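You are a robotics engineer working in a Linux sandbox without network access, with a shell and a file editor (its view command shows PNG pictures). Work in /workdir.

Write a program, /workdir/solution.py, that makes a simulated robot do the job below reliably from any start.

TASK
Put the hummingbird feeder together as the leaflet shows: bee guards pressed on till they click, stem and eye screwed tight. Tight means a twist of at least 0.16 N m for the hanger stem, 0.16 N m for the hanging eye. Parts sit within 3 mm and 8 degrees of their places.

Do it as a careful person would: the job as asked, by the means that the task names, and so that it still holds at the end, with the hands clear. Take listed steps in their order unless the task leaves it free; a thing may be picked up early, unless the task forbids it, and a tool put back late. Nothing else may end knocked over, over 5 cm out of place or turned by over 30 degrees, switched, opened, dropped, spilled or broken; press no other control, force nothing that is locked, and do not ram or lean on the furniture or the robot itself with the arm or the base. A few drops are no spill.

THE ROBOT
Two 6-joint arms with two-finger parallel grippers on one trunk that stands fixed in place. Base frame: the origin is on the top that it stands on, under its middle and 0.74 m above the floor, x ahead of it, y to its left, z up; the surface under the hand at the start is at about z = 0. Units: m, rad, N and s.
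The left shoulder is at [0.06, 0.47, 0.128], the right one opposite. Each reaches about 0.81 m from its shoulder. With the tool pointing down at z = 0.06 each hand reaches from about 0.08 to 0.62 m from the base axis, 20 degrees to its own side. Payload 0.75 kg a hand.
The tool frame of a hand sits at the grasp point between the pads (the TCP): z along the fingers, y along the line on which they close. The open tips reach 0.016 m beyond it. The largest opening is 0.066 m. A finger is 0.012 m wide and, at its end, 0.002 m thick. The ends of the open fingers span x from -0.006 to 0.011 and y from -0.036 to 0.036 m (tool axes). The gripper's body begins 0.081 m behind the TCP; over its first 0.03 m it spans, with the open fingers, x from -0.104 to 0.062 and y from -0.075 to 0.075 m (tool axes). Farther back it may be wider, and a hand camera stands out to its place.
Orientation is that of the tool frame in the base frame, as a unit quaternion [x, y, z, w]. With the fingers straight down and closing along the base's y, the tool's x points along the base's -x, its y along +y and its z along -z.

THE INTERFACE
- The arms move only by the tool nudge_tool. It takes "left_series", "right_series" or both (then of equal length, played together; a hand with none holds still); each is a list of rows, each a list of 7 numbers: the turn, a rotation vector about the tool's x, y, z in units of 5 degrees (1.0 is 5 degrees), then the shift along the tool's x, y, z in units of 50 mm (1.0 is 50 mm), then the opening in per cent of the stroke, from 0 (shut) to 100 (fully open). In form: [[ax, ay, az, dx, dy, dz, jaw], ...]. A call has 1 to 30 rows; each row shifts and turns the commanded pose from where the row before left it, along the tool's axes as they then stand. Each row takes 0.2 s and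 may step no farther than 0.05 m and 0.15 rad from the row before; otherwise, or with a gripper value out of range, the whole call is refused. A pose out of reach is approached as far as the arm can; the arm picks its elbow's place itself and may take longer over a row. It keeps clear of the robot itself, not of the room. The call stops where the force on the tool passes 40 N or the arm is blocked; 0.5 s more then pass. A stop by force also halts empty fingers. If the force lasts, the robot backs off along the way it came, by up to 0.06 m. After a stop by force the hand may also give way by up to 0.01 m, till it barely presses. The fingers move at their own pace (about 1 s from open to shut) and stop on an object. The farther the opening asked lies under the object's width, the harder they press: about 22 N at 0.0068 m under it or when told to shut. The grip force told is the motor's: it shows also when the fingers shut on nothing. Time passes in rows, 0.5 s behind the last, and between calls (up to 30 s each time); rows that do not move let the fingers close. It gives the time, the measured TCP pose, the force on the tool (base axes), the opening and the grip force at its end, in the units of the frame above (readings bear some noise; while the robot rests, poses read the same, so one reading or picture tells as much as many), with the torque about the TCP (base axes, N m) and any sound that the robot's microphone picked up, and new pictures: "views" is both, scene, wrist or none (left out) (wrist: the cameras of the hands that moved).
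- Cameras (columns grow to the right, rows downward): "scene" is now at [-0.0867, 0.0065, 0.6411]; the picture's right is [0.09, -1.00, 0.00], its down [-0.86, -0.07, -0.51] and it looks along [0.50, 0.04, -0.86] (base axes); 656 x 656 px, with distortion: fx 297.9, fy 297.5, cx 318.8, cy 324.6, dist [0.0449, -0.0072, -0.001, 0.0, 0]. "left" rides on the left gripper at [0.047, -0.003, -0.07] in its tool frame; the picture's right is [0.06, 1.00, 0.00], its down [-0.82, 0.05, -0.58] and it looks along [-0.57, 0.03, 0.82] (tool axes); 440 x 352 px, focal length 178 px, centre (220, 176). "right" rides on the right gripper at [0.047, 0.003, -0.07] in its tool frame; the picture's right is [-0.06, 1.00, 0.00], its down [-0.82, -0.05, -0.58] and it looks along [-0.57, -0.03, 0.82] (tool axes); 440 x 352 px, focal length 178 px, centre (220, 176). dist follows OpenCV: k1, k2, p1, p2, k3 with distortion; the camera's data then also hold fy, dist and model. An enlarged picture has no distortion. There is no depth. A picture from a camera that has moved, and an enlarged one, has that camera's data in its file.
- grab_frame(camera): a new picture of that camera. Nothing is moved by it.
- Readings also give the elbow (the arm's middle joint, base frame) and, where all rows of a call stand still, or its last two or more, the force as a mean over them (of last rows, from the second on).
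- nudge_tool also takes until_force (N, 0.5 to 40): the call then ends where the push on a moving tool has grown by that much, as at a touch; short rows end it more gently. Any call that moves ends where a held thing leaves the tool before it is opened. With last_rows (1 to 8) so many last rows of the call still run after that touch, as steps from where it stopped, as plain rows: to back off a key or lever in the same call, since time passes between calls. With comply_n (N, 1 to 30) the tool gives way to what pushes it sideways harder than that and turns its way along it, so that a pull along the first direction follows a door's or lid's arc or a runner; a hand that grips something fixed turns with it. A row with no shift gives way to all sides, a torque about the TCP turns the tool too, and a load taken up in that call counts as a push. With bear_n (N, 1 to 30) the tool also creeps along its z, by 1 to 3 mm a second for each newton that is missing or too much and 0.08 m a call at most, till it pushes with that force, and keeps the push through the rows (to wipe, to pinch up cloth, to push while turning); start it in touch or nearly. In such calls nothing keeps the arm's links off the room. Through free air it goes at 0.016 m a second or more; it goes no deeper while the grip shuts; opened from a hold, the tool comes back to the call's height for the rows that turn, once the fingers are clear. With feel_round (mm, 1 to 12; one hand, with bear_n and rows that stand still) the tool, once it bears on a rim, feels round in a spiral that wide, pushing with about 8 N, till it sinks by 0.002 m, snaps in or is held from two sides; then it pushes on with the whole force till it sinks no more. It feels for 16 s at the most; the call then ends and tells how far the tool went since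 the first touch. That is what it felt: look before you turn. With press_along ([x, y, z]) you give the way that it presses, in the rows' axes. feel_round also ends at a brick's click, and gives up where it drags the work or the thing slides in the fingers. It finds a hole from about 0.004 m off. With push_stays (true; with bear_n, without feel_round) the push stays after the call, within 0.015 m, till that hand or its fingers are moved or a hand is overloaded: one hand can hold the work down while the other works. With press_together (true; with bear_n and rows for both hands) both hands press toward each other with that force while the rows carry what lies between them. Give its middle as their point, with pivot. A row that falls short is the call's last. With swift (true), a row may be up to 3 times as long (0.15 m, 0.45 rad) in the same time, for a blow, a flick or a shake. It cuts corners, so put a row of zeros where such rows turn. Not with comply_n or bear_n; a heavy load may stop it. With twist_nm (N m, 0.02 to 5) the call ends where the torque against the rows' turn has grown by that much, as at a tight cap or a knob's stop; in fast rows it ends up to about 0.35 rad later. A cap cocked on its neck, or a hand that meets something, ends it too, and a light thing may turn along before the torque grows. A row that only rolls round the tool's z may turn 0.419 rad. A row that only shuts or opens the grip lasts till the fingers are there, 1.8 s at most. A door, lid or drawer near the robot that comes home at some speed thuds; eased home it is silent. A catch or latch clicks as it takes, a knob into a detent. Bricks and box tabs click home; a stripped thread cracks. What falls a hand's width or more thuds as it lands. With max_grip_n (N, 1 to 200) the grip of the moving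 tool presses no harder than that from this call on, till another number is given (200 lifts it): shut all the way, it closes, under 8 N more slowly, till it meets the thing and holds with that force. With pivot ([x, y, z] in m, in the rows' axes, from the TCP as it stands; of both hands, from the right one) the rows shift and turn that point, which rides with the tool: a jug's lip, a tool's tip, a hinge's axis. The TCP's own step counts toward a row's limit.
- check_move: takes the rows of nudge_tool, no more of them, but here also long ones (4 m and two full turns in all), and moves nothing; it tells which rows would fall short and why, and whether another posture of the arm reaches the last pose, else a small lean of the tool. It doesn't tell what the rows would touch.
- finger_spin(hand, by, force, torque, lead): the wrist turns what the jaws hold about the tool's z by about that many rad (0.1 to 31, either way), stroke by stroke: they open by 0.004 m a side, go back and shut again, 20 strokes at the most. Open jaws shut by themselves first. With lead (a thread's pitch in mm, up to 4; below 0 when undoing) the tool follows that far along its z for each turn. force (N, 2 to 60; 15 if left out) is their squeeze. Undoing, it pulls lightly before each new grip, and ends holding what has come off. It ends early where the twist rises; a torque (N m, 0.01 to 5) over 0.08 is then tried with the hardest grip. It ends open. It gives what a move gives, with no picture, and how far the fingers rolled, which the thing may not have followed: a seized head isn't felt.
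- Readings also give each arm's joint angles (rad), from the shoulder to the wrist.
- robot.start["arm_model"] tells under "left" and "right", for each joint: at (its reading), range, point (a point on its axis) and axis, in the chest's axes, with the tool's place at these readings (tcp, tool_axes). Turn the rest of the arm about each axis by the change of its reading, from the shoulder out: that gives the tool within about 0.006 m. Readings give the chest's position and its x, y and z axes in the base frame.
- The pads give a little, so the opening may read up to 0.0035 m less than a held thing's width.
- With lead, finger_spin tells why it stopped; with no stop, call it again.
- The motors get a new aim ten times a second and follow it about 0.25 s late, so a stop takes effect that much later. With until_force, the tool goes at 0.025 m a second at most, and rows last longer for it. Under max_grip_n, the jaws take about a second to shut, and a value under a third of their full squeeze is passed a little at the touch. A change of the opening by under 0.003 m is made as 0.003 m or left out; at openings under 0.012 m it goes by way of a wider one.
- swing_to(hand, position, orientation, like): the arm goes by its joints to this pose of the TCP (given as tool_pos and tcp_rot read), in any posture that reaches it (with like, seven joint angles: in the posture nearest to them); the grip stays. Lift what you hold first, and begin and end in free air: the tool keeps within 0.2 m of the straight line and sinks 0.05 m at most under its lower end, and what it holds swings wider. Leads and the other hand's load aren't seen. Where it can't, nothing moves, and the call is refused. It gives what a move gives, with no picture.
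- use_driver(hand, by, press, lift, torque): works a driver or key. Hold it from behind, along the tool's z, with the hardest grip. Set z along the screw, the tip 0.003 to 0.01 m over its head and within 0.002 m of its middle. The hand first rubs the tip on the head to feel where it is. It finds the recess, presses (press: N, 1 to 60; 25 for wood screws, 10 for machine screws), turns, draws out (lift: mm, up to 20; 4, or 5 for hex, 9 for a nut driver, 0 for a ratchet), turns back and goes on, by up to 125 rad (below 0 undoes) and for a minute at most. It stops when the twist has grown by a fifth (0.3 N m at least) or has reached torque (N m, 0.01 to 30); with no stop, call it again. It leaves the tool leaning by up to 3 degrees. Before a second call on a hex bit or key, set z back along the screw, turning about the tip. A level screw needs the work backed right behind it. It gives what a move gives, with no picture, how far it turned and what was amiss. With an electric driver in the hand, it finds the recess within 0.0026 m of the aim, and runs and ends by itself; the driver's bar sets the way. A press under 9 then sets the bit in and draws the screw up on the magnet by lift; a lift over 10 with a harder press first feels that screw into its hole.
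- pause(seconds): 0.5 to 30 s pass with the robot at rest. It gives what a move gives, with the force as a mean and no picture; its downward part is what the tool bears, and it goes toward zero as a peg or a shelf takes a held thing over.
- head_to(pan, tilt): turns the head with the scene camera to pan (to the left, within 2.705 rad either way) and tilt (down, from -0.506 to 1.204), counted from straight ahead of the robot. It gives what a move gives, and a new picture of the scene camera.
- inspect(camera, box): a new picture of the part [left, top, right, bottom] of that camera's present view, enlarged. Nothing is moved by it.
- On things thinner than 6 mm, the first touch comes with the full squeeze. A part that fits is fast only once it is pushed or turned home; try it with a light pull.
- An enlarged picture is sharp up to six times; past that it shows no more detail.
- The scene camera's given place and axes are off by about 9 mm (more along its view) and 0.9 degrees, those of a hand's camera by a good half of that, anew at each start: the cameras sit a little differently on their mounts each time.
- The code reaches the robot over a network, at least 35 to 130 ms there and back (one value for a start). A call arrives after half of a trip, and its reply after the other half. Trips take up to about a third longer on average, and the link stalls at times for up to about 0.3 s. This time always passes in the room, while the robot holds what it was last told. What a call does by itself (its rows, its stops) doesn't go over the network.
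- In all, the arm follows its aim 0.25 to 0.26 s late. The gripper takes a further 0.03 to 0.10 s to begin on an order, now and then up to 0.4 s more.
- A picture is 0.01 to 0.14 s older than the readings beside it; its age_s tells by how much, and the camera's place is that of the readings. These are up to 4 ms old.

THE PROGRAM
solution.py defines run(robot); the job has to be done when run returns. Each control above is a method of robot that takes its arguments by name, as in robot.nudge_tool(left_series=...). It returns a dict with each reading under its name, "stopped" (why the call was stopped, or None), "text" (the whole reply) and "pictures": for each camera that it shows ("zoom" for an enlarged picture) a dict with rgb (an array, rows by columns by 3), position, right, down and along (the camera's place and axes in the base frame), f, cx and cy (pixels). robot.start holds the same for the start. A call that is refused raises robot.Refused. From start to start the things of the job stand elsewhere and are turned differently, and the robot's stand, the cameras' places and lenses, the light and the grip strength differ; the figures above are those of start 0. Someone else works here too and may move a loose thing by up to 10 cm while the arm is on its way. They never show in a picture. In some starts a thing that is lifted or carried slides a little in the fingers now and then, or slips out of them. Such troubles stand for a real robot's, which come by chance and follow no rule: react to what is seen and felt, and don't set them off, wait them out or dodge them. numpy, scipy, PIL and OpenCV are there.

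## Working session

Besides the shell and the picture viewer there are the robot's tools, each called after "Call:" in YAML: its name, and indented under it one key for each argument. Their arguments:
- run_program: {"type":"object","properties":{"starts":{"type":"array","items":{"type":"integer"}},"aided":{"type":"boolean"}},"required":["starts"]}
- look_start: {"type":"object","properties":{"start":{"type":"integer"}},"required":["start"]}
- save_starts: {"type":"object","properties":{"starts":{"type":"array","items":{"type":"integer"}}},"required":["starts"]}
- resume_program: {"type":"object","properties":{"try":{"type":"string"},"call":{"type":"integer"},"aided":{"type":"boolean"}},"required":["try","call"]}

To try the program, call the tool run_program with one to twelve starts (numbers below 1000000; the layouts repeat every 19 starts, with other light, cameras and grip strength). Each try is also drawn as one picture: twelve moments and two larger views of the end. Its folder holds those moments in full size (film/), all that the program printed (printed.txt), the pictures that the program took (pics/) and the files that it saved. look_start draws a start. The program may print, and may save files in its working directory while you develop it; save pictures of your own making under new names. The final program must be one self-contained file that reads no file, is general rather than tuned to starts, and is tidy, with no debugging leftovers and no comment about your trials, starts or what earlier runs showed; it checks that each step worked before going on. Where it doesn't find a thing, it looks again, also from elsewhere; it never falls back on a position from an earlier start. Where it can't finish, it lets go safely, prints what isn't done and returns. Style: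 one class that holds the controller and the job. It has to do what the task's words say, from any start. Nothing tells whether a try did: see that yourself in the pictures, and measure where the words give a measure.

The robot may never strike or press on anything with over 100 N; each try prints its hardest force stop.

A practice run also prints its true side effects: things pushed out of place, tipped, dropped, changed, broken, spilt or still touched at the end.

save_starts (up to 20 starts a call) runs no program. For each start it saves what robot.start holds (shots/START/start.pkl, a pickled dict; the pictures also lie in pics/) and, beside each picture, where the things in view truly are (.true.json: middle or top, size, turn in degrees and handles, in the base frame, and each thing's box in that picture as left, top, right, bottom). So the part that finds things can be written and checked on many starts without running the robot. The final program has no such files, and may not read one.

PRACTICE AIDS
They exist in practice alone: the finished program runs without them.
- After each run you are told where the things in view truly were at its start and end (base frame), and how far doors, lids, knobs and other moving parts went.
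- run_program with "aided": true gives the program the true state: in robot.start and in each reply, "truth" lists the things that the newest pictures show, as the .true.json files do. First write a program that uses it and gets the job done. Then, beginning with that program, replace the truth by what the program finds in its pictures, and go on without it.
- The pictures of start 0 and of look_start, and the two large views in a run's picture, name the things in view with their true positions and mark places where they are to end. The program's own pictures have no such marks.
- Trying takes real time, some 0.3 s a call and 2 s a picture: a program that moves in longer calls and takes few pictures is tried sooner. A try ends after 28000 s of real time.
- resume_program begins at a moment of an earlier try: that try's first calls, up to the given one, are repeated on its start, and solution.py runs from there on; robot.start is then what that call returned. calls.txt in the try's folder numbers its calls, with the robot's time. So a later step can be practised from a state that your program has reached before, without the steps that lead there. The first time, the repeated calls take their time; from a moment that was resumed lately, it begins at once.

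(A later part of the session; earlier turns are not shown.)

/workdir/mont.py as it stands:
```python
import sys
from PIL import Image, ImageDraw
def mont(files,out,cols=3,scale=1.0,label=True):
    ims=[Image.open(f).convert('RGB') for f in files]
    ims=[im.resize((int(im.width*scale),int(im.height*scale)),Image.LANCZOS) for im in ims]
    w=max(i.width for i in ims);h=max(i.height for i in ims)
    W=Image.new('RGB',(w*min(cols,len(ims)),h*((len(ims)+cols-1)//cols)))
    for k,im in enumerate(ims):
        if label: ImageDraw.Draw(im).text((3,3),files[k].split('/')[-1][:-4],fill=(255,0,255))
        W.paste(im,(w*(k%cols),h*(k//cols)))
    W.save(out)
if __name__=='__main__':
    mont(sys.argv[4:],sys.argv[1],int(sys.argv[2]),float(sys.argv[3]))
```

View /workdir/v/a.png

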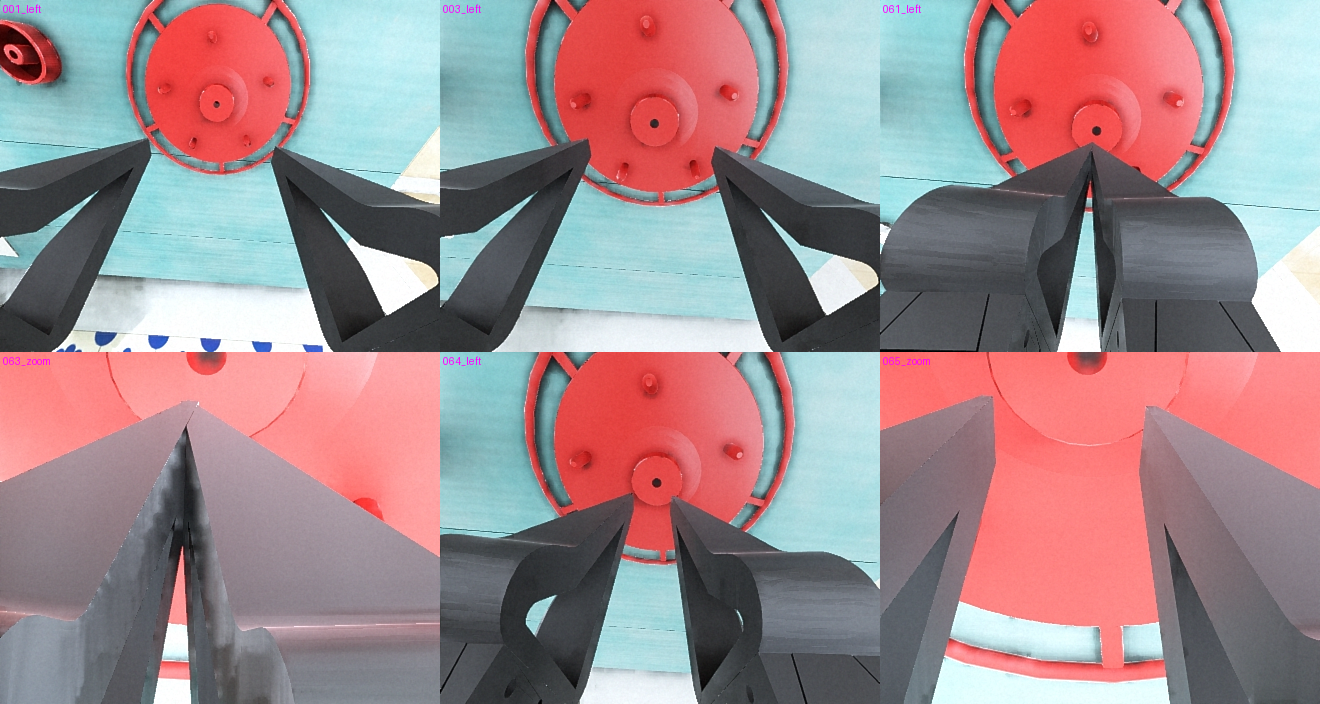

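```bash
cd /workdir; cat > kin.py <<'EOF'
import numpy as np
from scipy.spatial.transform import Rotation as Rot
J=[0,1,3,4,5,6]
def rot(v): return Rot.from_rotvec(v).as_matrix()
def logr(R): return Rot.from_matrix(R).as_rotvec()
class Kin:
    def __init__(s,m,chest):
        s.at=np.array(m['at'])[J]; s.rng=np.array(m['range'])[J]
        s.pt=np.array(m['point'])[J]+chest; s.ax=np.array(m['axis'])[J]; s.ax/=np.linalg.norm(s.ax,axis=1)[:,None]
        s.tcp=np.array(m['tcp'])+chest; s.R=Rot.from_matrix(np.array(m['tool_axes']).T).as_matrix()
    def fk(s,q,full=False):
        R=np.eye(3);t=np.zeros(3);P=[];A=[]
        for i in range(6):
            P.append(R@s.pt[i]+t);A.append(R@s.ax[i])
            Ri=rot(s.ax[i]*(q[i]-s.at[i])); t=t+R@(s.pt[i]-Ri@s.pt[i]); R=R@Ri
        p=R@s.tcp+t
        if full:
            P=np.array(P);A=np.array(A)
            return p,R@s.R,np.vstack([np.cross(A,p-P).T,A.T]),P,A
        return p,R@s.R
    def ik(s,p,R,q):
        q=np.array(q,float)
        for _ in range(30):
            pp,RR,Jm,_,_=s.fk(q,True)
            e=np.r_[p-pp,logr(R@RR.T)]
            if np.abs(e).max()<1e-7: break
            d=np.linalg.solve(Jm.T@Jm+1e-7*np.eye(6),Jm.T@e); q+=d*min(1,0.4/np.abs(d).max())
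        return q
EOF
python3 -c "
import pickle,numpy as np
from kin import *
np.set_printoptions(precision=1,suppress=True,linewidth=150)
L=pickle.load(open('runs/003_start12/log.pkl','rb'))
s=L[0][2]; k=Kin(s['arm_model']['left'],np.array([0,0,0.128]))
qp=None
for l in L[1:52]:
    r=l[2];q=np.array(r['left_joint angles'])[J]
    p=np.array(r['left_tool_pos']);R=Rot.from_quat(r['left_tcp_rot']).as_matrix()
    qc=k.ik(*l[3]['left'],q); q2=k.ik(p,R,q)
    if qp is None: q0=q2
    print('cmd-q',(qc-q2)*1000,'q',(q2-q0)*1000,'read-ik',(q-q2)*1000); qp=q2
" | awk 'NR<=20 || NR>=36'
```

```text
cmd-q [ 3.5  0.8 10.   4.3 -3.7  4.4] q [0. 0. 0. 0. 0. 0.] read-ik [ 0.3  1.2 -1.3  1.1  2.  -1. ]
cmd-q [ 3.  -1.1 10.6  6.3 -2.9  3.4] q [ 0.5  1.9 -0.5 -2.  -0.8  1. ] read-ik [-0.2  0.3 -0.8  1.   0.8 -1. ]
cmd-q [ 3.5  3.2 12.8  6.9 -9.4  2.3] q [  -0.    83.9  141.5   -2.6 -224.8    2. ] read-ik [ 0.3  0.3  0.2  1.6 -0.2 -0. ]
cmd-q [ 2.9  2.7  7.4  6.2 -5.5  2. ] q [  -0.2   87.2  143.1   -2.  -227.9    1.5] read-ik [0.6 0.9 0.6 1.  0.9 0.5]
cmd-q [ 1.6  1.3  4.7  7.2 -5.7  0.2] q [   0.3   91.4  142.1   -2.9 -226.7    2.5] read-ik [ 0.  -0.3  1.6  1.9 -0.3 -0.5]
cmd-q [ 0.7  2.1  0.3  6.5 -4.  -0.4] q [   0.4   93.5  142.8   -2.3 -227.5    2.4] read-ik [-0.1 -0.3  0.9  1.3  0.5 -0.4]
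cmd-q [ 0.6  3.2 -4.3  5.9 -2.5 -0.2] q [  -0.3   95.1  143.6   -1.6 -228.1    1.4] read-ik [ 0.6  2.  -1.9  0.7  1.1  0.6]
cmd-q [-1.   3.8 -4.7  5.9 -2.7 -1.8] q [  -0.3  100.2  136.6   -1.6 -226.1    1.4] read-ik [ 0.6 -0.   0.1  0.7  1.1  0.6]
cmd-q [-2.4  4.3 -6.2  5.9 -1.7 -3.2] q [  -0.4  105.4  130.5   -1.6 -225.1    1.2] read-ik [ 0.8 -0.2 -2.8  0.7  2.2  0.8]
cmd-q [-1.8  1.  -1.4  5.9 -3.2 -2.5] q [  -0.3  105.9  129.4   -1.6 -224.6    1.3] read-ik [ 0.6  1.3 -1.7  0.7  1.6  0.7]
cmd-q [-1.  -1.8  2.4  5.9 -4.2 -1.7] q [  -0.3  105.9  129.4   -1.6 -224.6    1.3] read-ik [ 0.6  1.3 -1.7  0.7  1.6  0.7]
cmd-q [-0.2 -4.6  6.2  5.9 -5.1 -1. ] q [  -0.3  105.9  129.4   -1.6 -224.6    1.3] read-ik [ 0.6  1.3 -1.7  0.7  1.6  0.7]
cmd-q [ 0.7 -7.5  8.4  5.3 -6.4  0.2] q [  -0.4  105.8  131.    -1.  -224.2    0.9] read-ik [ 0.8  1.3 -1.3  0.   1.2  1.1]
cmd-q [  1.7 -13.6  10.    6.2  -6.3   0.7] q [   0.2  106.3  136.9   -1.9 -226.1    2. ] read-ik [ 0.1  0.9 -0.1  1.  -0.9 -0. ]
cmd-q [  3.9 -14.8   9.3   4.7  -1.9   3.6] q [  -0.4  101.9  145.    -0.4 -232.3    0.7] read-ik [ 0.7  0.3 -1.3 -0.6  2.3  1.3]
cmd-q [  5.5 -13.6   8.7   4.7  -2.5   5.2] q [  -0.4   95.   153.    -0.4 -233.4    0.7] read-ik [ 0.7  0.2 -0.3 -0.6 -0.6  1.2]
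cmd-q [  5.2 -15.9  10.9   4.7  -2.4   4.9] q [   1.6   91.6  158.2   -0.4 -235.2    2.7] read-ik [ 0.7 -0.5  1.5 -0.6 -0.7  2.3]
cmd-q [ 3.5 -9.9  3.1  4.7 -0.6  3.2] q [   1.7   91.3  158.6   -0.4 -235.3    2.8] read-ik [ 0.7 -0.2  1.1 -0.6 -0.6  2.2]
cmd-q [ 1.9 -3.2 -5.4  4.7  1.1  1.6] q [   1.6   90.2  159.6   -0.4 -235.3    2.7] read-ik [ 0.7  0.9  0.1 -0.6  1.3  2.2]
cmd-q [-0.8 -4.1 -3.7  4.7  0.4 -1.1] q [   1.6   90.4  159.1   -0.4 -234.9    2.7] read-ik [ 0.8  0.8  0.6 -0.6  0.9  2.3]
cmd-q [-5.8 -3.4 -1.7  5.9  1.4 -8.6] q [   9.3   88.8  154.2   -1.6 -232.3   12.9] read-ik [ 0.   1.3 -0.5  0.6  0.3 -1. ]
cmd-q [-5.  -4.7 -3.7  4.6  0.9 -7.1] q [   8.5   88.6  154.6   -0.3 -228.6   11.5] read-ik [ 0.9  1.6 -0.8 -0.7 -0.4  0.5]
cmd-q [-4.9 -6.4 -4.9  4.6  3.8 -5.1] q [   8.4   88.7  154.    -0.3 -228.1    9.4] read-ik [ 0.9 -0.6 -0.3 -0.6  1.2  1.6]
cmd-q [-5.6 -7.3 -6.8  6.1  4.1 -6.5] q [   9.1   88.   154.2   -1.8 -225.1   10.8] read-ik [ 0.2  0.2 -1.5  0.9  2.2  0.2]
cmd-q [ -4.5 -10.7  -6.4   4.2   1.5  -4.4] q [   8.    88.4  150.3    0.1 -215.9    8.8] read-ik [ 1.4 -0.2  0.4 -1.1 -0.   2.2]
cmd-q [ -5.5 -10.8  -8.2   5.6   0.9  -6.2] q [   9.1   85.4  148.6   -1.4 -208.7   10.5] read-ik [ 0.3  0.7  0.1  0.4 -0.3  0.5]
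cmd-q [-5.5 -8.5 -5.6  6.3 -2.2 -6.4] q [   9.1   84.6  147.7   -2.  -208.9   10.8] read-ik [ 0.3  1.5 -1.   1.  -0.   0.2]
cmd-q [-4.2 -7.6 -3.3  4.8 -2.8 -4.4] q [   7.7   85.3  147.2   -0.5 -211.6    8.8] read-ik [ 1.6  0.9 -0.5 -0.4  0.6  2.2]
cmd-q [-4.9 -5.5 -1.9  6.1 -2.5 -5.7] q [   8.4   84.7  147.5   -1.8 -215.2   10.1] read-ik [ 0.9  1.4 -0.8  0.8  2.2 -1.1]
cmd-q [-5.  -4.3  1.1  6.7 -4.8 -6.1] q [   8.5   85.1  146.3   -2.4 -216.2   10.5] read-ik [-1.2  1.1 -0.6  1.5  0.3 -1.5]
cmd-q [-4.7 -1.7  4.5  5.  -2.  -5. ] q [   8.2   85.6  146.4   -0.7 -225.6    9.3] read-ik [-0.8  0.6  0.3 -0.3  0.7 -0.4]
cmd-q [-3.9  0.9  8.2  6.3 -4.5 -4.9] q [   7.4   86.1  146.    -2.  -229.7    9.2] read-ik [-0.1  0.   0.7  1.  -0.3 -0.3]
cmd-q [-4.2  4.5  7.   5.4 -2.4 -4.8] q [   7.7   85.8  150.6   -1.1 -238.3    9.2] read-ik [-0.4  0.3  0.1  0.2  1.4 -0.2]
cmd-q [-4.   7.4  6.9  6.1 -3.4 -4.9] q [   7.5   86.1  154.    -1.8 -244.     9.3] read-ik [-0.2  0.  -1.3  0.8  0.  -0.3]
cmd-q [-3.8  4.4  2.9  6.1  3.6 -4.7] q [   7.3   85.9  154.7   -1.8 -244.4    9.1] read-ik [ 0.   0.2 -1.   0.8  0.5 -0.1]
cmd-q [-3.9  0.7  0.6  6.3  3.3 -4.9] q [   7.4   86.4  153.7   -2.  -237.5    9.3] read-ik [-0.1 -0.2  0.   1.1  0.6 -0.3]
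```

```bash
cd /workdir; cat > dev0.py <<'EOF'
import numpy as np, pickle, os, time
from scipy.spatial.transform import Rotation as Rot
from kin import *
np.set_printoptions(precision=4, suppress=True, linewidth=150)
LOG=[]
def say(*a):
    with open('dev.txt','a') as f: print(*a,file=f)
def slim(r):
    o={k:v for k,v in r.items() if k!='pictures'}
    o['pictures']={c:dict(p) for c,p in (r.get('pictures') or {}).items()}
    return o
def down(yaw=0,tilt=0):
    return Rot.from_euler('z',yaw,degrees=True).as_matrix()@np.diag([-1.,1,-1])@Rot.from_euler('y',tilt,degrees=True).as_matrix()
class C:
    def __init__(s, robot):
        s.r=robot; s.last=dict(robot.start); s.jaw={h:100*min(1,s.last[h+'_width']/0.066) for h in ('left','right')}
        s.cmd={h:s.pose(h) for h in s.jaw}
        s.k={h:Kin(robot.start['arm_model'][h],np.array([0,0,0.128])) for h in s.jaw}
        s.qc={h:s.k[h].ik(*s.cmd[h],s.q(h)) for h in s.jaw}
        LOG.append(('start',{},slim(robot.start),dict(s.cmd),0,''))
        s.tag=''
    def q(s,h): return np.array(s.last[h+'_joint angles'])[J]
    def call(s,name,**kw):
        t=time.time()
        r=getattr(s.r,name)(**kw)
        s.last.update({k:v for k,v in r.items() if v is not None})
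        LOG.append((name,kw,slim(r),dict(s.cmd),time.time()-t,s.tag))
        return r
    def pose(s,h):
        return np.array(s.last[h+'_tool_pos']), Rot.from_quat(s.last[h+'_tcp_rot']).as_matrix()
    def rows(s,h,p1,R1,step=0.03,ast=0.12,hold=0):
        p0,R0=s.cmd[h]
        w=logr(R0.T@R1)
        n=int(max(1,np.ceil(np.linalg.norm(p1-p0)/step),np.ceil(np.linalg.norm(w)/ast)))
        out=[];R=R0
        for i in range(n):
            out.append([*map(float,w/n/np.radians(5)),*map(float,R.T@(p1-p0)/n/0.05),s.jaw[h]])
            R=R@rot(w/n)
        out+=[[0,0,0,0,0,0,s.jaw[h]]]*hold
        s.cmd[h]=(np.array(p1),R1)
        return out
    def play(s,h,rows,**kw):
        while len(rows)>30:
            s.call('nudge_tool',**{h+'_series':rows[:30]}); rows=rows[30:]
        r=s.call('nudge_tool',**{h+'_series':rows},**kw)
        p,R=s.cmd[h]; pm,Rm=s.pose(h)
        say(len(LOG)-1,h,'cmd',np.array(p),'err',np.round((pm-p)*1000,1),'rot',np.round(np.degrees(logr(Rm@R.T)),2),'F',r[h+'_contact_force'],'w',r[h+'_width'],r['stopped'],r['time'],r.get('sound',''))
        return r
    def go(s,h,p,R=None,hold=0,step=0.03,**kw):
        if R is None: R=s.cmd[h][1]
        return s.play(h,s.rows(h,np.array(p,float),R,hold=hold,step=step),**kw)
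    def solve(s,h,p,R):
        sg=-1 if h=='left' else 1
        best=None
        for q5 in (0,-2,2):
            w=p-0.2*R[:,2]; b=s.k[h].pt[0]
            q=s.k[h].ik(p,R,[sg*np.arctan2(w[1]-b[1],w[0]-b[0]),0.2,1.5,0,1.3,q5])
            q=(q+np.pi)%(2*np.pi)-np.pi
            pp,RR=s.k[h].fk(q)
            if np.linalg.norm(pp-p)<1e-4 and np.abs(logr(RR@R.T)).max()<1e-3 and (q>s.k[h].rng[:,0]+.05).all() and (q<s.k[h].rng[:,1]-.05).all() and q[4]>0.15: return q
    def jgo(s,h,p,R,**kw):
        p=np.array(p,float)
        q1=s.solve(h,p,R)
        if q1 is None: say('unreachable',h,p); return None
        q0=s.k[h].ik(*s.cmd[h],s.q(h))
        n=int(np.ceil(np.abs(q1-q0).max()/0.1))+1
        rows=[]
        for i in range(1,n+1): rows+=s.rows(h,*s.k[h].fk(q0+(q1-q0)*i/n),step=0.048,ast=0.145)
        return s.play(h,rows,**kw)
    def grip(s,h,j,**kw):
        s.jaw[h]=j; return s.go(h,*s.cmd[h],**kw)
    def zoom(s,cam,P,half,pic=None):
        p=pic or s.call('grab_frame',camera=cam)['pictures'][cam]
        d=np.array(P)-p['position']; z=d@p['along']
        u,v=p['cx']+p['f']*d@p['right']/z,p['cy']+p['f']*d@p['down']/z
        H,W=p['rgb'].shape[:2]
        r=max(half*p['f']/z,H/12); ru=r*W/H
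        u=np.clip(u,ru,W-ru);v=np.clip(v,r,H-r)
        return s.call('inspect',camera=cam,box=[int(u-ru),int(v-r),int(u+ru),int(v+r)])['pictures']['zoom']
def things(r,name): return [t for t in r['truth'] if name in t['name']]
def dump(): pickle.dump(LOG,open('log.pkl','wb'))
EOF
cat > solution.py <<'EOF'
import sys; sys.path.insert(0,'/workdir')
from dev0 import *
def run(robot):
    c=C(robot); S=robot.start
    try:
        def show(h,name,i,zt,half,opn=100):
            c.tag=name
            P=np.array(things(S,name)[i]['centre'])
            c.jaw[h]=opn
            c.jgo(h,[P[0],P[1],0.15],down())
            c.go(h,[P[0],P[1],zt+0.03],views='wrist')
            c.go(h,[P[0],P[1],zt-0.004],step=0.01)
            r=c.grip(h,0,views='wrist'); say(things(r,name))
            c.zoom(h,c.pose(h)[0]+[0,0,-0.01],0.03,r['pictures'][h])
            r=c.go(h,[P[0],P[1],0.15],views='wrist'); say(things(r,name))
            sg=1 if h=='left' else -1
            T=np.array([0.17,0,0.42])
            view=T-np.array([-0.085,0,0.64]); view/=np.linalg.norm(view)
            for k,ang in enumerate((0,-30)):
                z=np.array([0,-sg,0.])*np.cos(np.radians(ang))+view*np.sin(np.radians(ang))
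                x=view-(view@z)*z; x/=np.linalg.norm(x)
                R=np.c_[x,np.cross(z,x),z]
                q=c.solve(h,T-z*0.012,R); say('q',q)
                r=c.call('swing_to',hand=h,position=list(T-z*0.012),orientation=list(Rot.from_matrix(R).as_quat()))
                c.tag=name+' side'
                c.zoom('scene',T,half)
                say(c.q(h),things(c.last,name))
            c.tag=name
            q=c.solve(h,np.array([P[0],P[1],0.18]),down())
            c.call('swing_to',hand=h,position=[P[0],P[1],0.18],orientation=list(Rot.from_matrix(down()).as_quat()),like=list(np.insert(q,2,0)))
            c.cmd[h]=(np.array([P[0],P[1],0.18]),down())
            c.go(h,[P[0],P[1],zt+0.02]); c.go(h,[P[0],P[1],zt-0.004],step=0.01)
            c.grip(h,opn); c.go(h,[P[0],P[1],0.15])
        c.call('head_to',pan=0,tilt=0.75)
        show('right','flower',1,0.019,0.03)
        show('right','guard',1,0.019,0.03,60)
        for name in ('stem','eye'):
            c.tag=name
            t=things(S,name)[0];P=np.array(t['centre'])
            c.jaw['right']=100
            for yaw in (0,70):
                R=down(yaw,-30)
                c.jgo('right',P+[0,0,0.07]+R[:,0]*0.01,R)
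                c.zoom('right',P,0.05)
        c.jgo('right',[0.3,-0.4,0.2],down())
        show('left','moat',0,0.021,0.04)
        show('left','cover',0,0.028,0.11)
        show('left','dish',0,0.032,0.09,70)
    finally:
        dump()
EOF
```

```text
(no output)
```

Call:
run_program:
  starts: [12]
  aided: true

```text
start 12: the program crashed; ended at 14 s after 11 calls; force stops 0; side effects: feeder flower1 is still touched; picture: runs/004_start12/film.png
truly, at the start (base frame, m): feeder dish middle [0.372, 0.002, 0.032], turned -87.0 degrees; feeder cover middle [0.392, 0.373, 0.014], turned 134.0 degrees; feeder flower middle [0.186, -0.172, 0.008], turned 58.0 degrees; feeder flower middle [0.343, -0.305, 0.008], turned -41.0 degrees; feeder flower middle [0.167, -0.347, 0.008], turned 135.0 degrees; feeder flower middle [0.554, 0.107, 0.008], turned 37.0 degrees; feeder flower middle [0.416, -0.405, 0.008], turned 171.0 degrees; ant moat middle [0.362, 0.176, 0.012], turned 17.0 degrees; bee guard middle [0.342, -0.484, 0.008], turned 166.0 degrees; bee guard middle [0.262, -0.12, 0.008], turned 22.0 degrees; bee guard middle [0.295, 0.126, 0.008], turned -169.0 degrees; bee guard middle [0.363, -0.216, 0.008], turned -50.0 degrees; bee guard middle [0.418, -0.33, 0.008], turned 18.0 degrees; hanger stem middle [0.406, -0.135, 0.01], turned 35.0 degrees; hanging eye middle [0.449, -0.248, 0.008], turned -120.0 degrees; hummingbird feeder leaflet middle [0.651, -0.261, 0.133], turned -96.0 degrees
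truly, at the end (base frame, m): feeder dish middle [0.372, 0.002, 0.032], turned -87.0 degrees; feeder cover middle [0.392, 0.373, 0.014], turned 134.0 degrees; feeder flower middle [0.186, -0.172, 0.008], turned 58.0 degrees; feeder flower middle [0.174, 0.005, 0.395], turned 152.0 degrees; feeder flower middle [0.167, -0.347, 0.008], turned 135.0 degrees; feeder flower middle [0.554, 0.107, 0.008], turned 37.0 degrees; feeder flower middle [0.416, -0.405, 0.008], turned 171.0 degrees; ant moat middle [0.362, 0.176, 0.012], turned 17.0 degrees; bee guard middle [0.342, -0.484, 0.008], turned 166.0 degrees; bee guard middle [0.262, -0.12, 0.008], turned 22.0 degrees; bee guard middle [0.295, 0.126, 0.008], turned -169.0 degrees; hanger stem middle [0.406, -0.135, 0.01], turned 35.0 degrees; hanging eye middle [0.449, -0.248, 0.008], turned -120.0 degrees
Traceback (most recent call last):
  File "solution.py", line 35, in run
    show('right','flower',1,0.019,0.03)
    ~~~~^^^^^^^^^^^^^^^^^^^^^^^^^^^^^^^
  File "solution.py", line 24, in show
    r=c.call('swing_to',hand=h,position=list(T-z*0.012),orientation=list(Rot.from_matrix(R).as_quat()))
  File "/workdir/dev0.py", line 25, in call
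    r=getattr(s.r,name)(**kw)
Refused: it found no way there; nothing moved
```

```bash
cd /workdir; cut -c1-170 runs/004*/dev.txt | head -70
```

```text
2 right cmd [ 0.343 -0.305  0.15 ] err [ 2.2 -0.4  4.1] rot [ 0.11 -0.34 -0.  ] F [0.8, -0.1, 1.3] w 0.0661 None 3.4 
3 right cmd [ 0.343 -0.305  0.049] err [3.5 1.  4.4] rot [ 0.11 -0.34 -0.  ] F [0.2, 0.6, 0.5] w 0.0661 None 4.8 
4 right cmd [ 0.343 -0.305  0.015] err [3.6 0.6 3.7] rot [-0.   -0.34  0.11] F [0.7, 0.3, 1.2] w 0.0661 None 6.3 
5 right cmd [ 0.343 -0.305  0.015] err [3.6 0.7 2.7] rot [-0.   -0.57  0.11] F [0.2, 0.6, 3.8] w 0.0328 None 7.8 
[{'name': 'feeder flower', 'centre': [0.186, -0.172, 0.008], 'size': [0.035, 0.033, 0.015], 'yaw': 58.0, 'tilt': 0, 'foot_top_z': [0.0, 0.015]}, {'name': 'feeder flower',
7 right cmd [ 0.343 -0.305  0.15 ] err [ 0.  -2.7 -8.2] rot [-1.03  0.69 -0.23] F [0.4, 0.0, -1.5] w 0.0325 None 9.5 
[{'name': 'feeder flower', 'centre': [0.186, -0.172, 0.008], 'size': [0.035, 0.033, 0.015], 'yaw': 58.0, 'tilt': 0, 'foot_top_z': [0.0, 0.015]}, {'name': 'feeder flower',
q [ 1.1682 -0.2579  1.8733  1.6739  0.4043 -2.5428]
[ 1.162 -0.236  1.885  1.665  0.408 -2.531] [{'name': 'feeder flower', 'centre': [0.186, -0.172, 0.008], 'size': [0.035, 0.033, 0.015], 'yaw': 58.0, 'tilt': 0, 'foot_top_
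q [ 0.9851 -0.0173  1.8521  2.0852  1.1482 -2.976 ]
```

```bash
cd /workdir; ls runs/004*/pics | grep png | tr '\n' ' '; cd runs/004*/pics; python3 /workdir/mont.py /workdir/v/a.png 3 0.8 $(ls *right.png *zoom.png | sort | tail -5) $(ls *scene.png | tail -1)
```

```text
000_left.png 000_right.png 000_scene.png 001_scene.png 003_right.png 005_right.png 007_zoom.png 008_right.png 011_scene.png 012_zoom.png 
```

View /workdir/v/a.png

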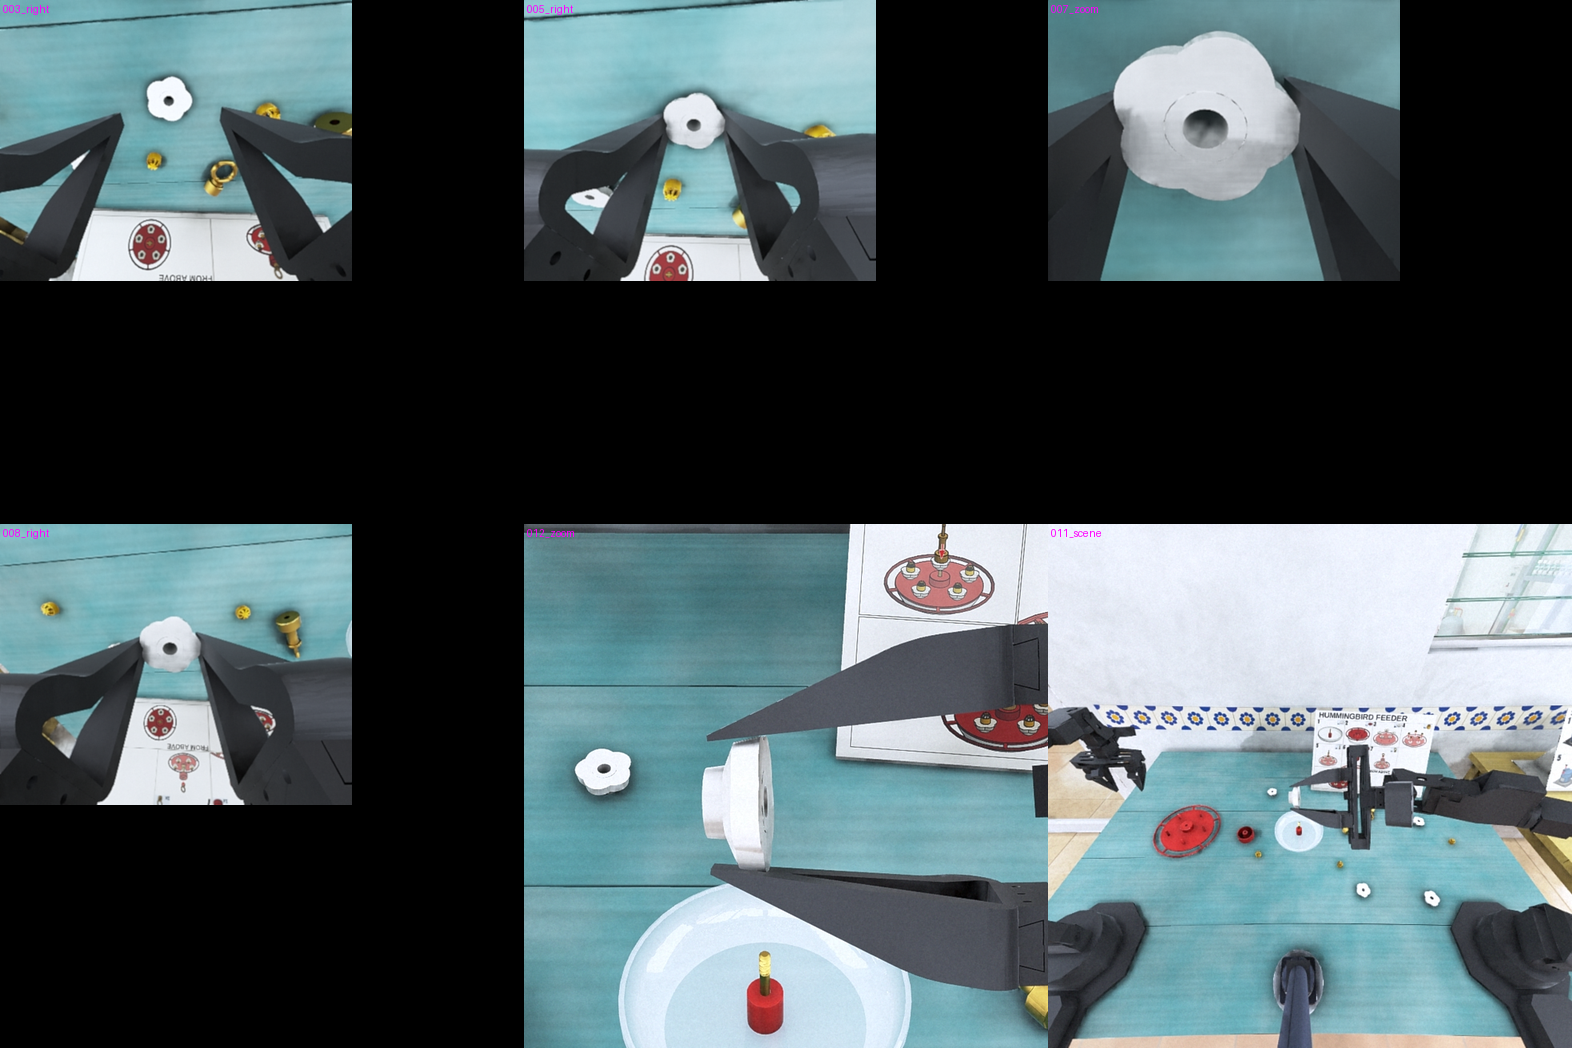

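```bash
cd /workdir; cat > solution.py <<'EOF'
import sys; sys.path.insert(0,'/workdir')
from dev0 import *
def run(robot):
    c=C(robot); S=robot.start
    try:
        def show(h,name,i,zt,half,opn=100,angs=(0,-25)):
            c.tag=name
            P=np.array(things(S,name)[i]['centre'])
            c.jaw[h]=opn
            c.jgo(h,[P[0],P[1],0.15],down())
            c.go(h,[P[0],P[1],zt+0.03],views='wrist')
            c.go(h,[P[0],P[1],zt-0.004],step=0.01)
            r=c.grip(h,0,views='wrist')
            c.zoom(h,c.pose(h)[0]+[0,0,-0.01],0.03,r['pictures'][h])
            r=c.go(h,[P[0],P[1],0.2],views='wrist')
            sg=1 if h=='left' else -1
            T=np.array([0.19,0,0.40])
            view=T-np.array([-0.085,0,0.64]); view/=np.linalg.norm(view)
            for k,ang in enumerate(angs):
                z=np.array([0,-sg,0.])*np.cos(np.radians(ang))+view*np.sin(np.radians(ang))
                x=-(view-(view@z)*z); x/=np.linalg.norm(x)
                R=np.c_[x,np.cross(z,x),z]
                if c.jgo(h,T-z*0.012,R) is None: continue
                c.tag=name+' side'
                c.zoom('scene',T,half)
                say(c.q(h))
            c.tag=name
            c.jgo(h,[P[0],P[1],0.22],down())
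            c.go(h,[P[0],P[1],zt+0.02]); c.go(h,[P[0],P[1],zt-0.004],step=0.01)
            c.grip(h,opn); c.go(h,[P[0],P[1],0.15])
        c.call('head_to',pan=0,tilt=0.75)
        show('right','flower',1,0.019,0.03)
        show('right','guard',1,0.019,0.03,60)
        for name in ('stem','eye'):
            c.tag=name
            t=things(S,name)[0];P=np.array(t['centre'])
            c.jaw['right']=100
            for yaw in (0,70):
                R=down(yaw,20)
                if c.jgo('right',P+[0,0,0.07]+R[:,0]*0.01,R): c.zoom('right',P,0.05)
        c.jgo('right',[0.3,-0.4,0.2],down())
        show('left','moat',0,0.021,0.04)
        show('left','cover',0,0.028,0.11)
        show('left','dish',0,0.032,0.09,70)
    finally:
        dump()
EOF
```

```text
(no output)
```

Call:
run_program:
  starts: [12]

```text
start 12: the program crashed; ended at 1 s after 1 calls; force stops 0; side effects: none; picture: runs/005_start12/film.png
truly, at the start (base frame, m): feeder dish middle [0.372, 0.002, 0.032], turned -87.0 degrees; feeder cover middle [0.392, 0.373, 0.014], turned 134.0 degrees; feeder flower middle [0.186, -0.172, 0.008], turned 58.0 degrees; feeder flower middle [0.343, -0.305, 0.008], turned -41.0 degrees; feeder flower middle [0.167, -0.347, 0.008], turned 135.0 degrees; feeder flower middle [0.554, 0.107, 0.008], turned 37.0 degrees; feeder flower middle [0.416, -0.405, 0.008], turned 171.0 degrees; ant moat middle [0.362, 0.176, 0.012], turned 17.0 degrees; bee guard middle [0.342, -0.484, 0.008], turned 166.0 degrees; bee guard middle [0.262, -0.12, 0.008], turned 22.0 degrees; bee guard middle [0.295, 0.126, 0.008], turned -169.0 degrees; bee guard middle [0.363, -0.216, 0.008], turned -50.0 degrees; bee guard middle [0.418, -0.33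, 0.008], turned 18.0 degrees; hanger stem middle [0.406, -0.135, 0.01], turned 35.0 degrees; hanging eye middle [0.449, -0.248, 0.008], turned -120.0 degrees; hummingbird feeder leaflet middle [0.651, -0.261, 0.133], turned -96.0 degrees
truly, at the end (base frame, m): feeder dish middle [0.372, 0.002, 0.032], turned -87.0 degrees; feeder cover middle [0.392, 0.373, 0.014], turned 134.0 degrees; feeder flower middle [0.186, -0.172, 0.008], turned 58.0 degrees; feeder flower middle [0.343, -0.305, 0.008], turned -41.0 degrees; feeder flower middle [0.167, -0.347, 0.008], turned 135.0 degrees; feeder flower middle [0.554, 0.107, 0.008], turned 37.0 degrees; feeder flower middle [0.416, -0.405, 0.008], turned 171.0 degrees; ant moat middle [0.362, 0.176, 0.012], turned 17.0 degrees; bee guard middle [0.342, -0.484, 0.008], turned 166.0 degrees; bee guard middle [0.262, -0.12, 0.008], turned 22.0 degrees; bee guard middle [0.295, 0.126, 0.008], turned -169.0 degrees; bee guard middle [0.363, -0.216, 0.008], turned -50.0 degrees; bee guard middle [0.418, -0.33, 0.008], turned 18.0 degrees; hanger stem middle [0.406, -0.135, 0.01], turned 35.0 degrees; hanging eye middle [0.449, -0.248, 0.008], turned -120.0 degrees; hummingbird feeder leaflet middle [0.651, -0.261, 0.133], turned -96.0 degrees
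Traceback (most recent call last):
  File "solution.py", line 32, in run
    show('right','flower',1,0.019,0.03)
    ~~~~^^^^^^^^^^^^^^^^^^^^^^^^^^^^^^^
  File "solution.py", line 8, in show
    P=np.array(things(S,name)[i]['centre'])
               ~~~~~~^^^^^^^^
  File "/workdir/dev0.py", line 80, in things
    def things(r,name): return [t for t in r['truth'] if name in t['name']]
                                           ~^^^^^^^^^
KeyError: 'truth'
```

Call:
run_program:
  starts: [12]
  aided: true

```text
start 12: the program ran to its end; ended at 151 s after 98 calls; force stops 1, the hardest at 40 N; side effects: none; picture: runs/006_start12/film.png
truly, at the start (base frame, m): feeder dish middle [0.372, 0.002, 0.032], turned -87.0 degrees; feeder cover middle [0.392, 0.373, 0.014], turned 134.0 degrees; feeder flower middle [0.186, -0.172, 0.008], turned 58.0 degrees; feeder flower middle [0.343, -0.305, 0.008], turned -41.0 degrees; feeder flower middle [0.167, -0.347, 0.008], turned 135.0 degrees; feeder flower middle [0.554, 0.107, 0.008], turned 37.0 degrees; feeder flower middle [0.416, -0.405, 0.008], turned 171.0 degrees; ant moat middle [0.362, 0.176, 0.012], turned 17.0 degrees; bee guard middle [0.342, -0.484, 0.008], turned 166.0 degrees; bee guard middle [0.262, -0.12, 0.008], turned 22.0 degrees; bee guard middle [0.295, 0.126, 0.008], turned -169.0 degrees; bee guard middle [0.363, -0.216, 0.008], turned -50.0 degrees; bee guard middle [0.418, -0.33, 0.008], turned 18.0 degrees; hanger stem middle [0.406, -0.135, 0.01], turned 35.0 degrees; hanging eye middle [0.449, -0.248, 0.008], turned -120.0 degrees; hummingbird feeder leaflet middle [0.651, -0.261, 0.133], turned -96.0 degrees
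truly, at the end (base frame, m): feeder dish middle [0.299, -0.102, 0.032], turned 4.0 degrees; feeder cover middle [0.393, 0.372, 0.014], turned 134.0 degrees; feeder flower middle [0.186, -0.172, 0.008], turned 58.0 degrees; feeder flower middle [0.341, -0.301, 0.008], turned -38.0 degrees; feeder flower middle [0.167, -0.347, 0.008], turned 135.0 degrees; feeder flower middle [0.416, -0.405, 0.008], turned 171.0 degrees; ant moat middle [0.434, 0.201, 0.012], turned 15.0 degrees; bee guard middle [0.342, -0.484, 0.008], turned 166.0 degrees; bee guard middle [0.084, -0.138, 0.008], turned 46.0 degrees; bee guard middle [0.295, 0.126, 0.008], turned -169.0 degrees; bee guard middle [0.363, -0.216, 0.008], turned -50.0 degrees; bee guard middle [0.418, -0.33, 0.008], turned 18.0 degrees; hanger stem middle [0.416, -0.146, 0.01], turned -39.0 degrees; hanging eye middle [0.449, -0.248, 0.008], turned -120.0 degrees; hummingbird feeder leaflet middle [0.651, -0.261, 0.133], turned -96.0 degrees
```

```bash
cd /workdir; grep -v "^\[" runs/006*/dev.txt | grep -n -E "unreach|force|block|thud" | cut -c1-200; python3 -c "
import pickle,glob
from PIL import Image
L=pickle.load(open(glob.glob('runs/006*/log.pkl')[0],'rb'))
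for i,l in enumerate(L):
    if l[0]=='inspect':
        Image.fromarray(l[2]['pictures']['zoom']['rgb']).save(f'v/z{i:03d}.png'); print(i,l[5],l[1]['camera'],l[2]['pictures']['zoom']['f'],l[2]['left_width'] if 'left_width' in l[2] else '')
"
```

```text
61:unreachable left [0.372 0.002 0.22 ]
62:95 left cmd [0.372 0.002 0.052] err [-55.7   1.6  57.3] rot [-0.86 -1.73 -0.9 ] F [2.0, -2.2, 0.9] w 0.0188 stopped in row 12 (left hand): the force on the tool passed its limit at 40 N (the readin
6 flower right 543.8 
10 flower side scene 1726.4 
13 flower side scene 1726.4 
23 guard right 540.0 
27 guard side scene 1726.4 
30 guard side scene 1726.4 
38 stem right 544.7 
41 stem right 547.6 
44 eye right 522.0 
47 eye right 525.5 
53 moat left 540.0 
57 moat side scene 1726.4 
60 moat side scene 1726.4 
70 cover left 543.8 
74 cover side scene 1101.9 
77 cover side scene 1101.9 
87 dish left 543.8 
91 dish side scene 1349.1 
94 dish side scene 1349.1 
```

```bash
cd /workdir; python3 mont.py v/a.png 3 0.9 v/z027.png v/z030.png v/z013.png v/z074.png v/z091.png v/z060.png; python3 mont.py v/b.png 4 1 v/z023.png v/z038.png v/z041.png v/z044.png v/z047.png v/z053.png v/z070.png v/z087.png;  python3 -c "
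import pickle,glob,numpy as np
L=pickle.load(open(glob.glob('runs/006*/log.pkl')[0],'rb'))
tp=0
for i,l in enumerate(L[1:40]):
    t=l[2].get('time',tp) or tp
    n=len(l[1].get('left_series',l[1].get('right_series',[])))
    print(l[0][:6],n,l[1].get('views','-')[0],'sim %.1f real %.1f;'%(t-tp,l[4]),end=' '); tp=t
print(sum(l[4] for l in L))
"
```

```text
head_t 0 - sim 1.4 real 3.9; nudge_ 7 - sim 2.0 real 2.2; nudge_ 4 w sim 1.5 real 2.0; nudge_ 4 - sim 1.4 real 1.2; nudge_ 1 w sim 1.5 real 2.3; inspec 0 - sim 0.0 real 1.5; nudge_ 7 w sim 2.2 real 3.3; nudge_ 19 - sim 4.4 real 5.8; grab_f 0 - sim 0.0 real 2.6; inspec 0 - sim 0.0 real 2.1; nudge_ 8 - sim 2.6 real 3.2; grab_f 0 - sim 0.0 real 2.0; inspec 0 - sim 0.0 real 1.9; nudge_ 22 - sim 5.4 real 7.1; nudge_ 7 - sim 2.0 real 3.8; nudge_ 3 - sim 1.3 real 1.7; nudge_ 1 - sim 1.2 real 1.2; nudge_ 5 - sim 1.7 real 1.6; nudge_ 7 - sim 2.0 real 2.7; nudge_ 4 w sim 1.5 real 1.8; nudge_ 4 - sim 1.5 real 1.3; nudge_ 1 w sim 1.2 real 2.0; inspec 0 - sim 0.0 real 1.3; nudge_ 7 w sim 2.2 real 3.4; nudge_ 19 - sim 4.5 real 7.3; grab_f 0 - sim 0.0 real 2.8; inspec 0 - sim 0.0 real 2.1; nudge_ 8 - sim 2.6 real 3.7; grab_f 0 - sim 0.0 real 1.9; inspec 0 - sim 0.0 real 2.5; nudge_ 22 - sim 5.3 real 8.8; nudge_ 7 - sim 2.1 real 4.4; nudge_ 3 - sim 1.2 real 2.2; nudge_ 1 - sim 2.1 real 2.9; nudge_ 5 - sim 1.7 real 2.6; nudge_ 7 - sim 2.0 real 1.9; grab_f 0 - sim 0.0 real 1.0; inspec 0 - sim 0.0 real 0.6; nudge_ 12 - sim 3.4 real 2.8; 251.15863370895386
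```

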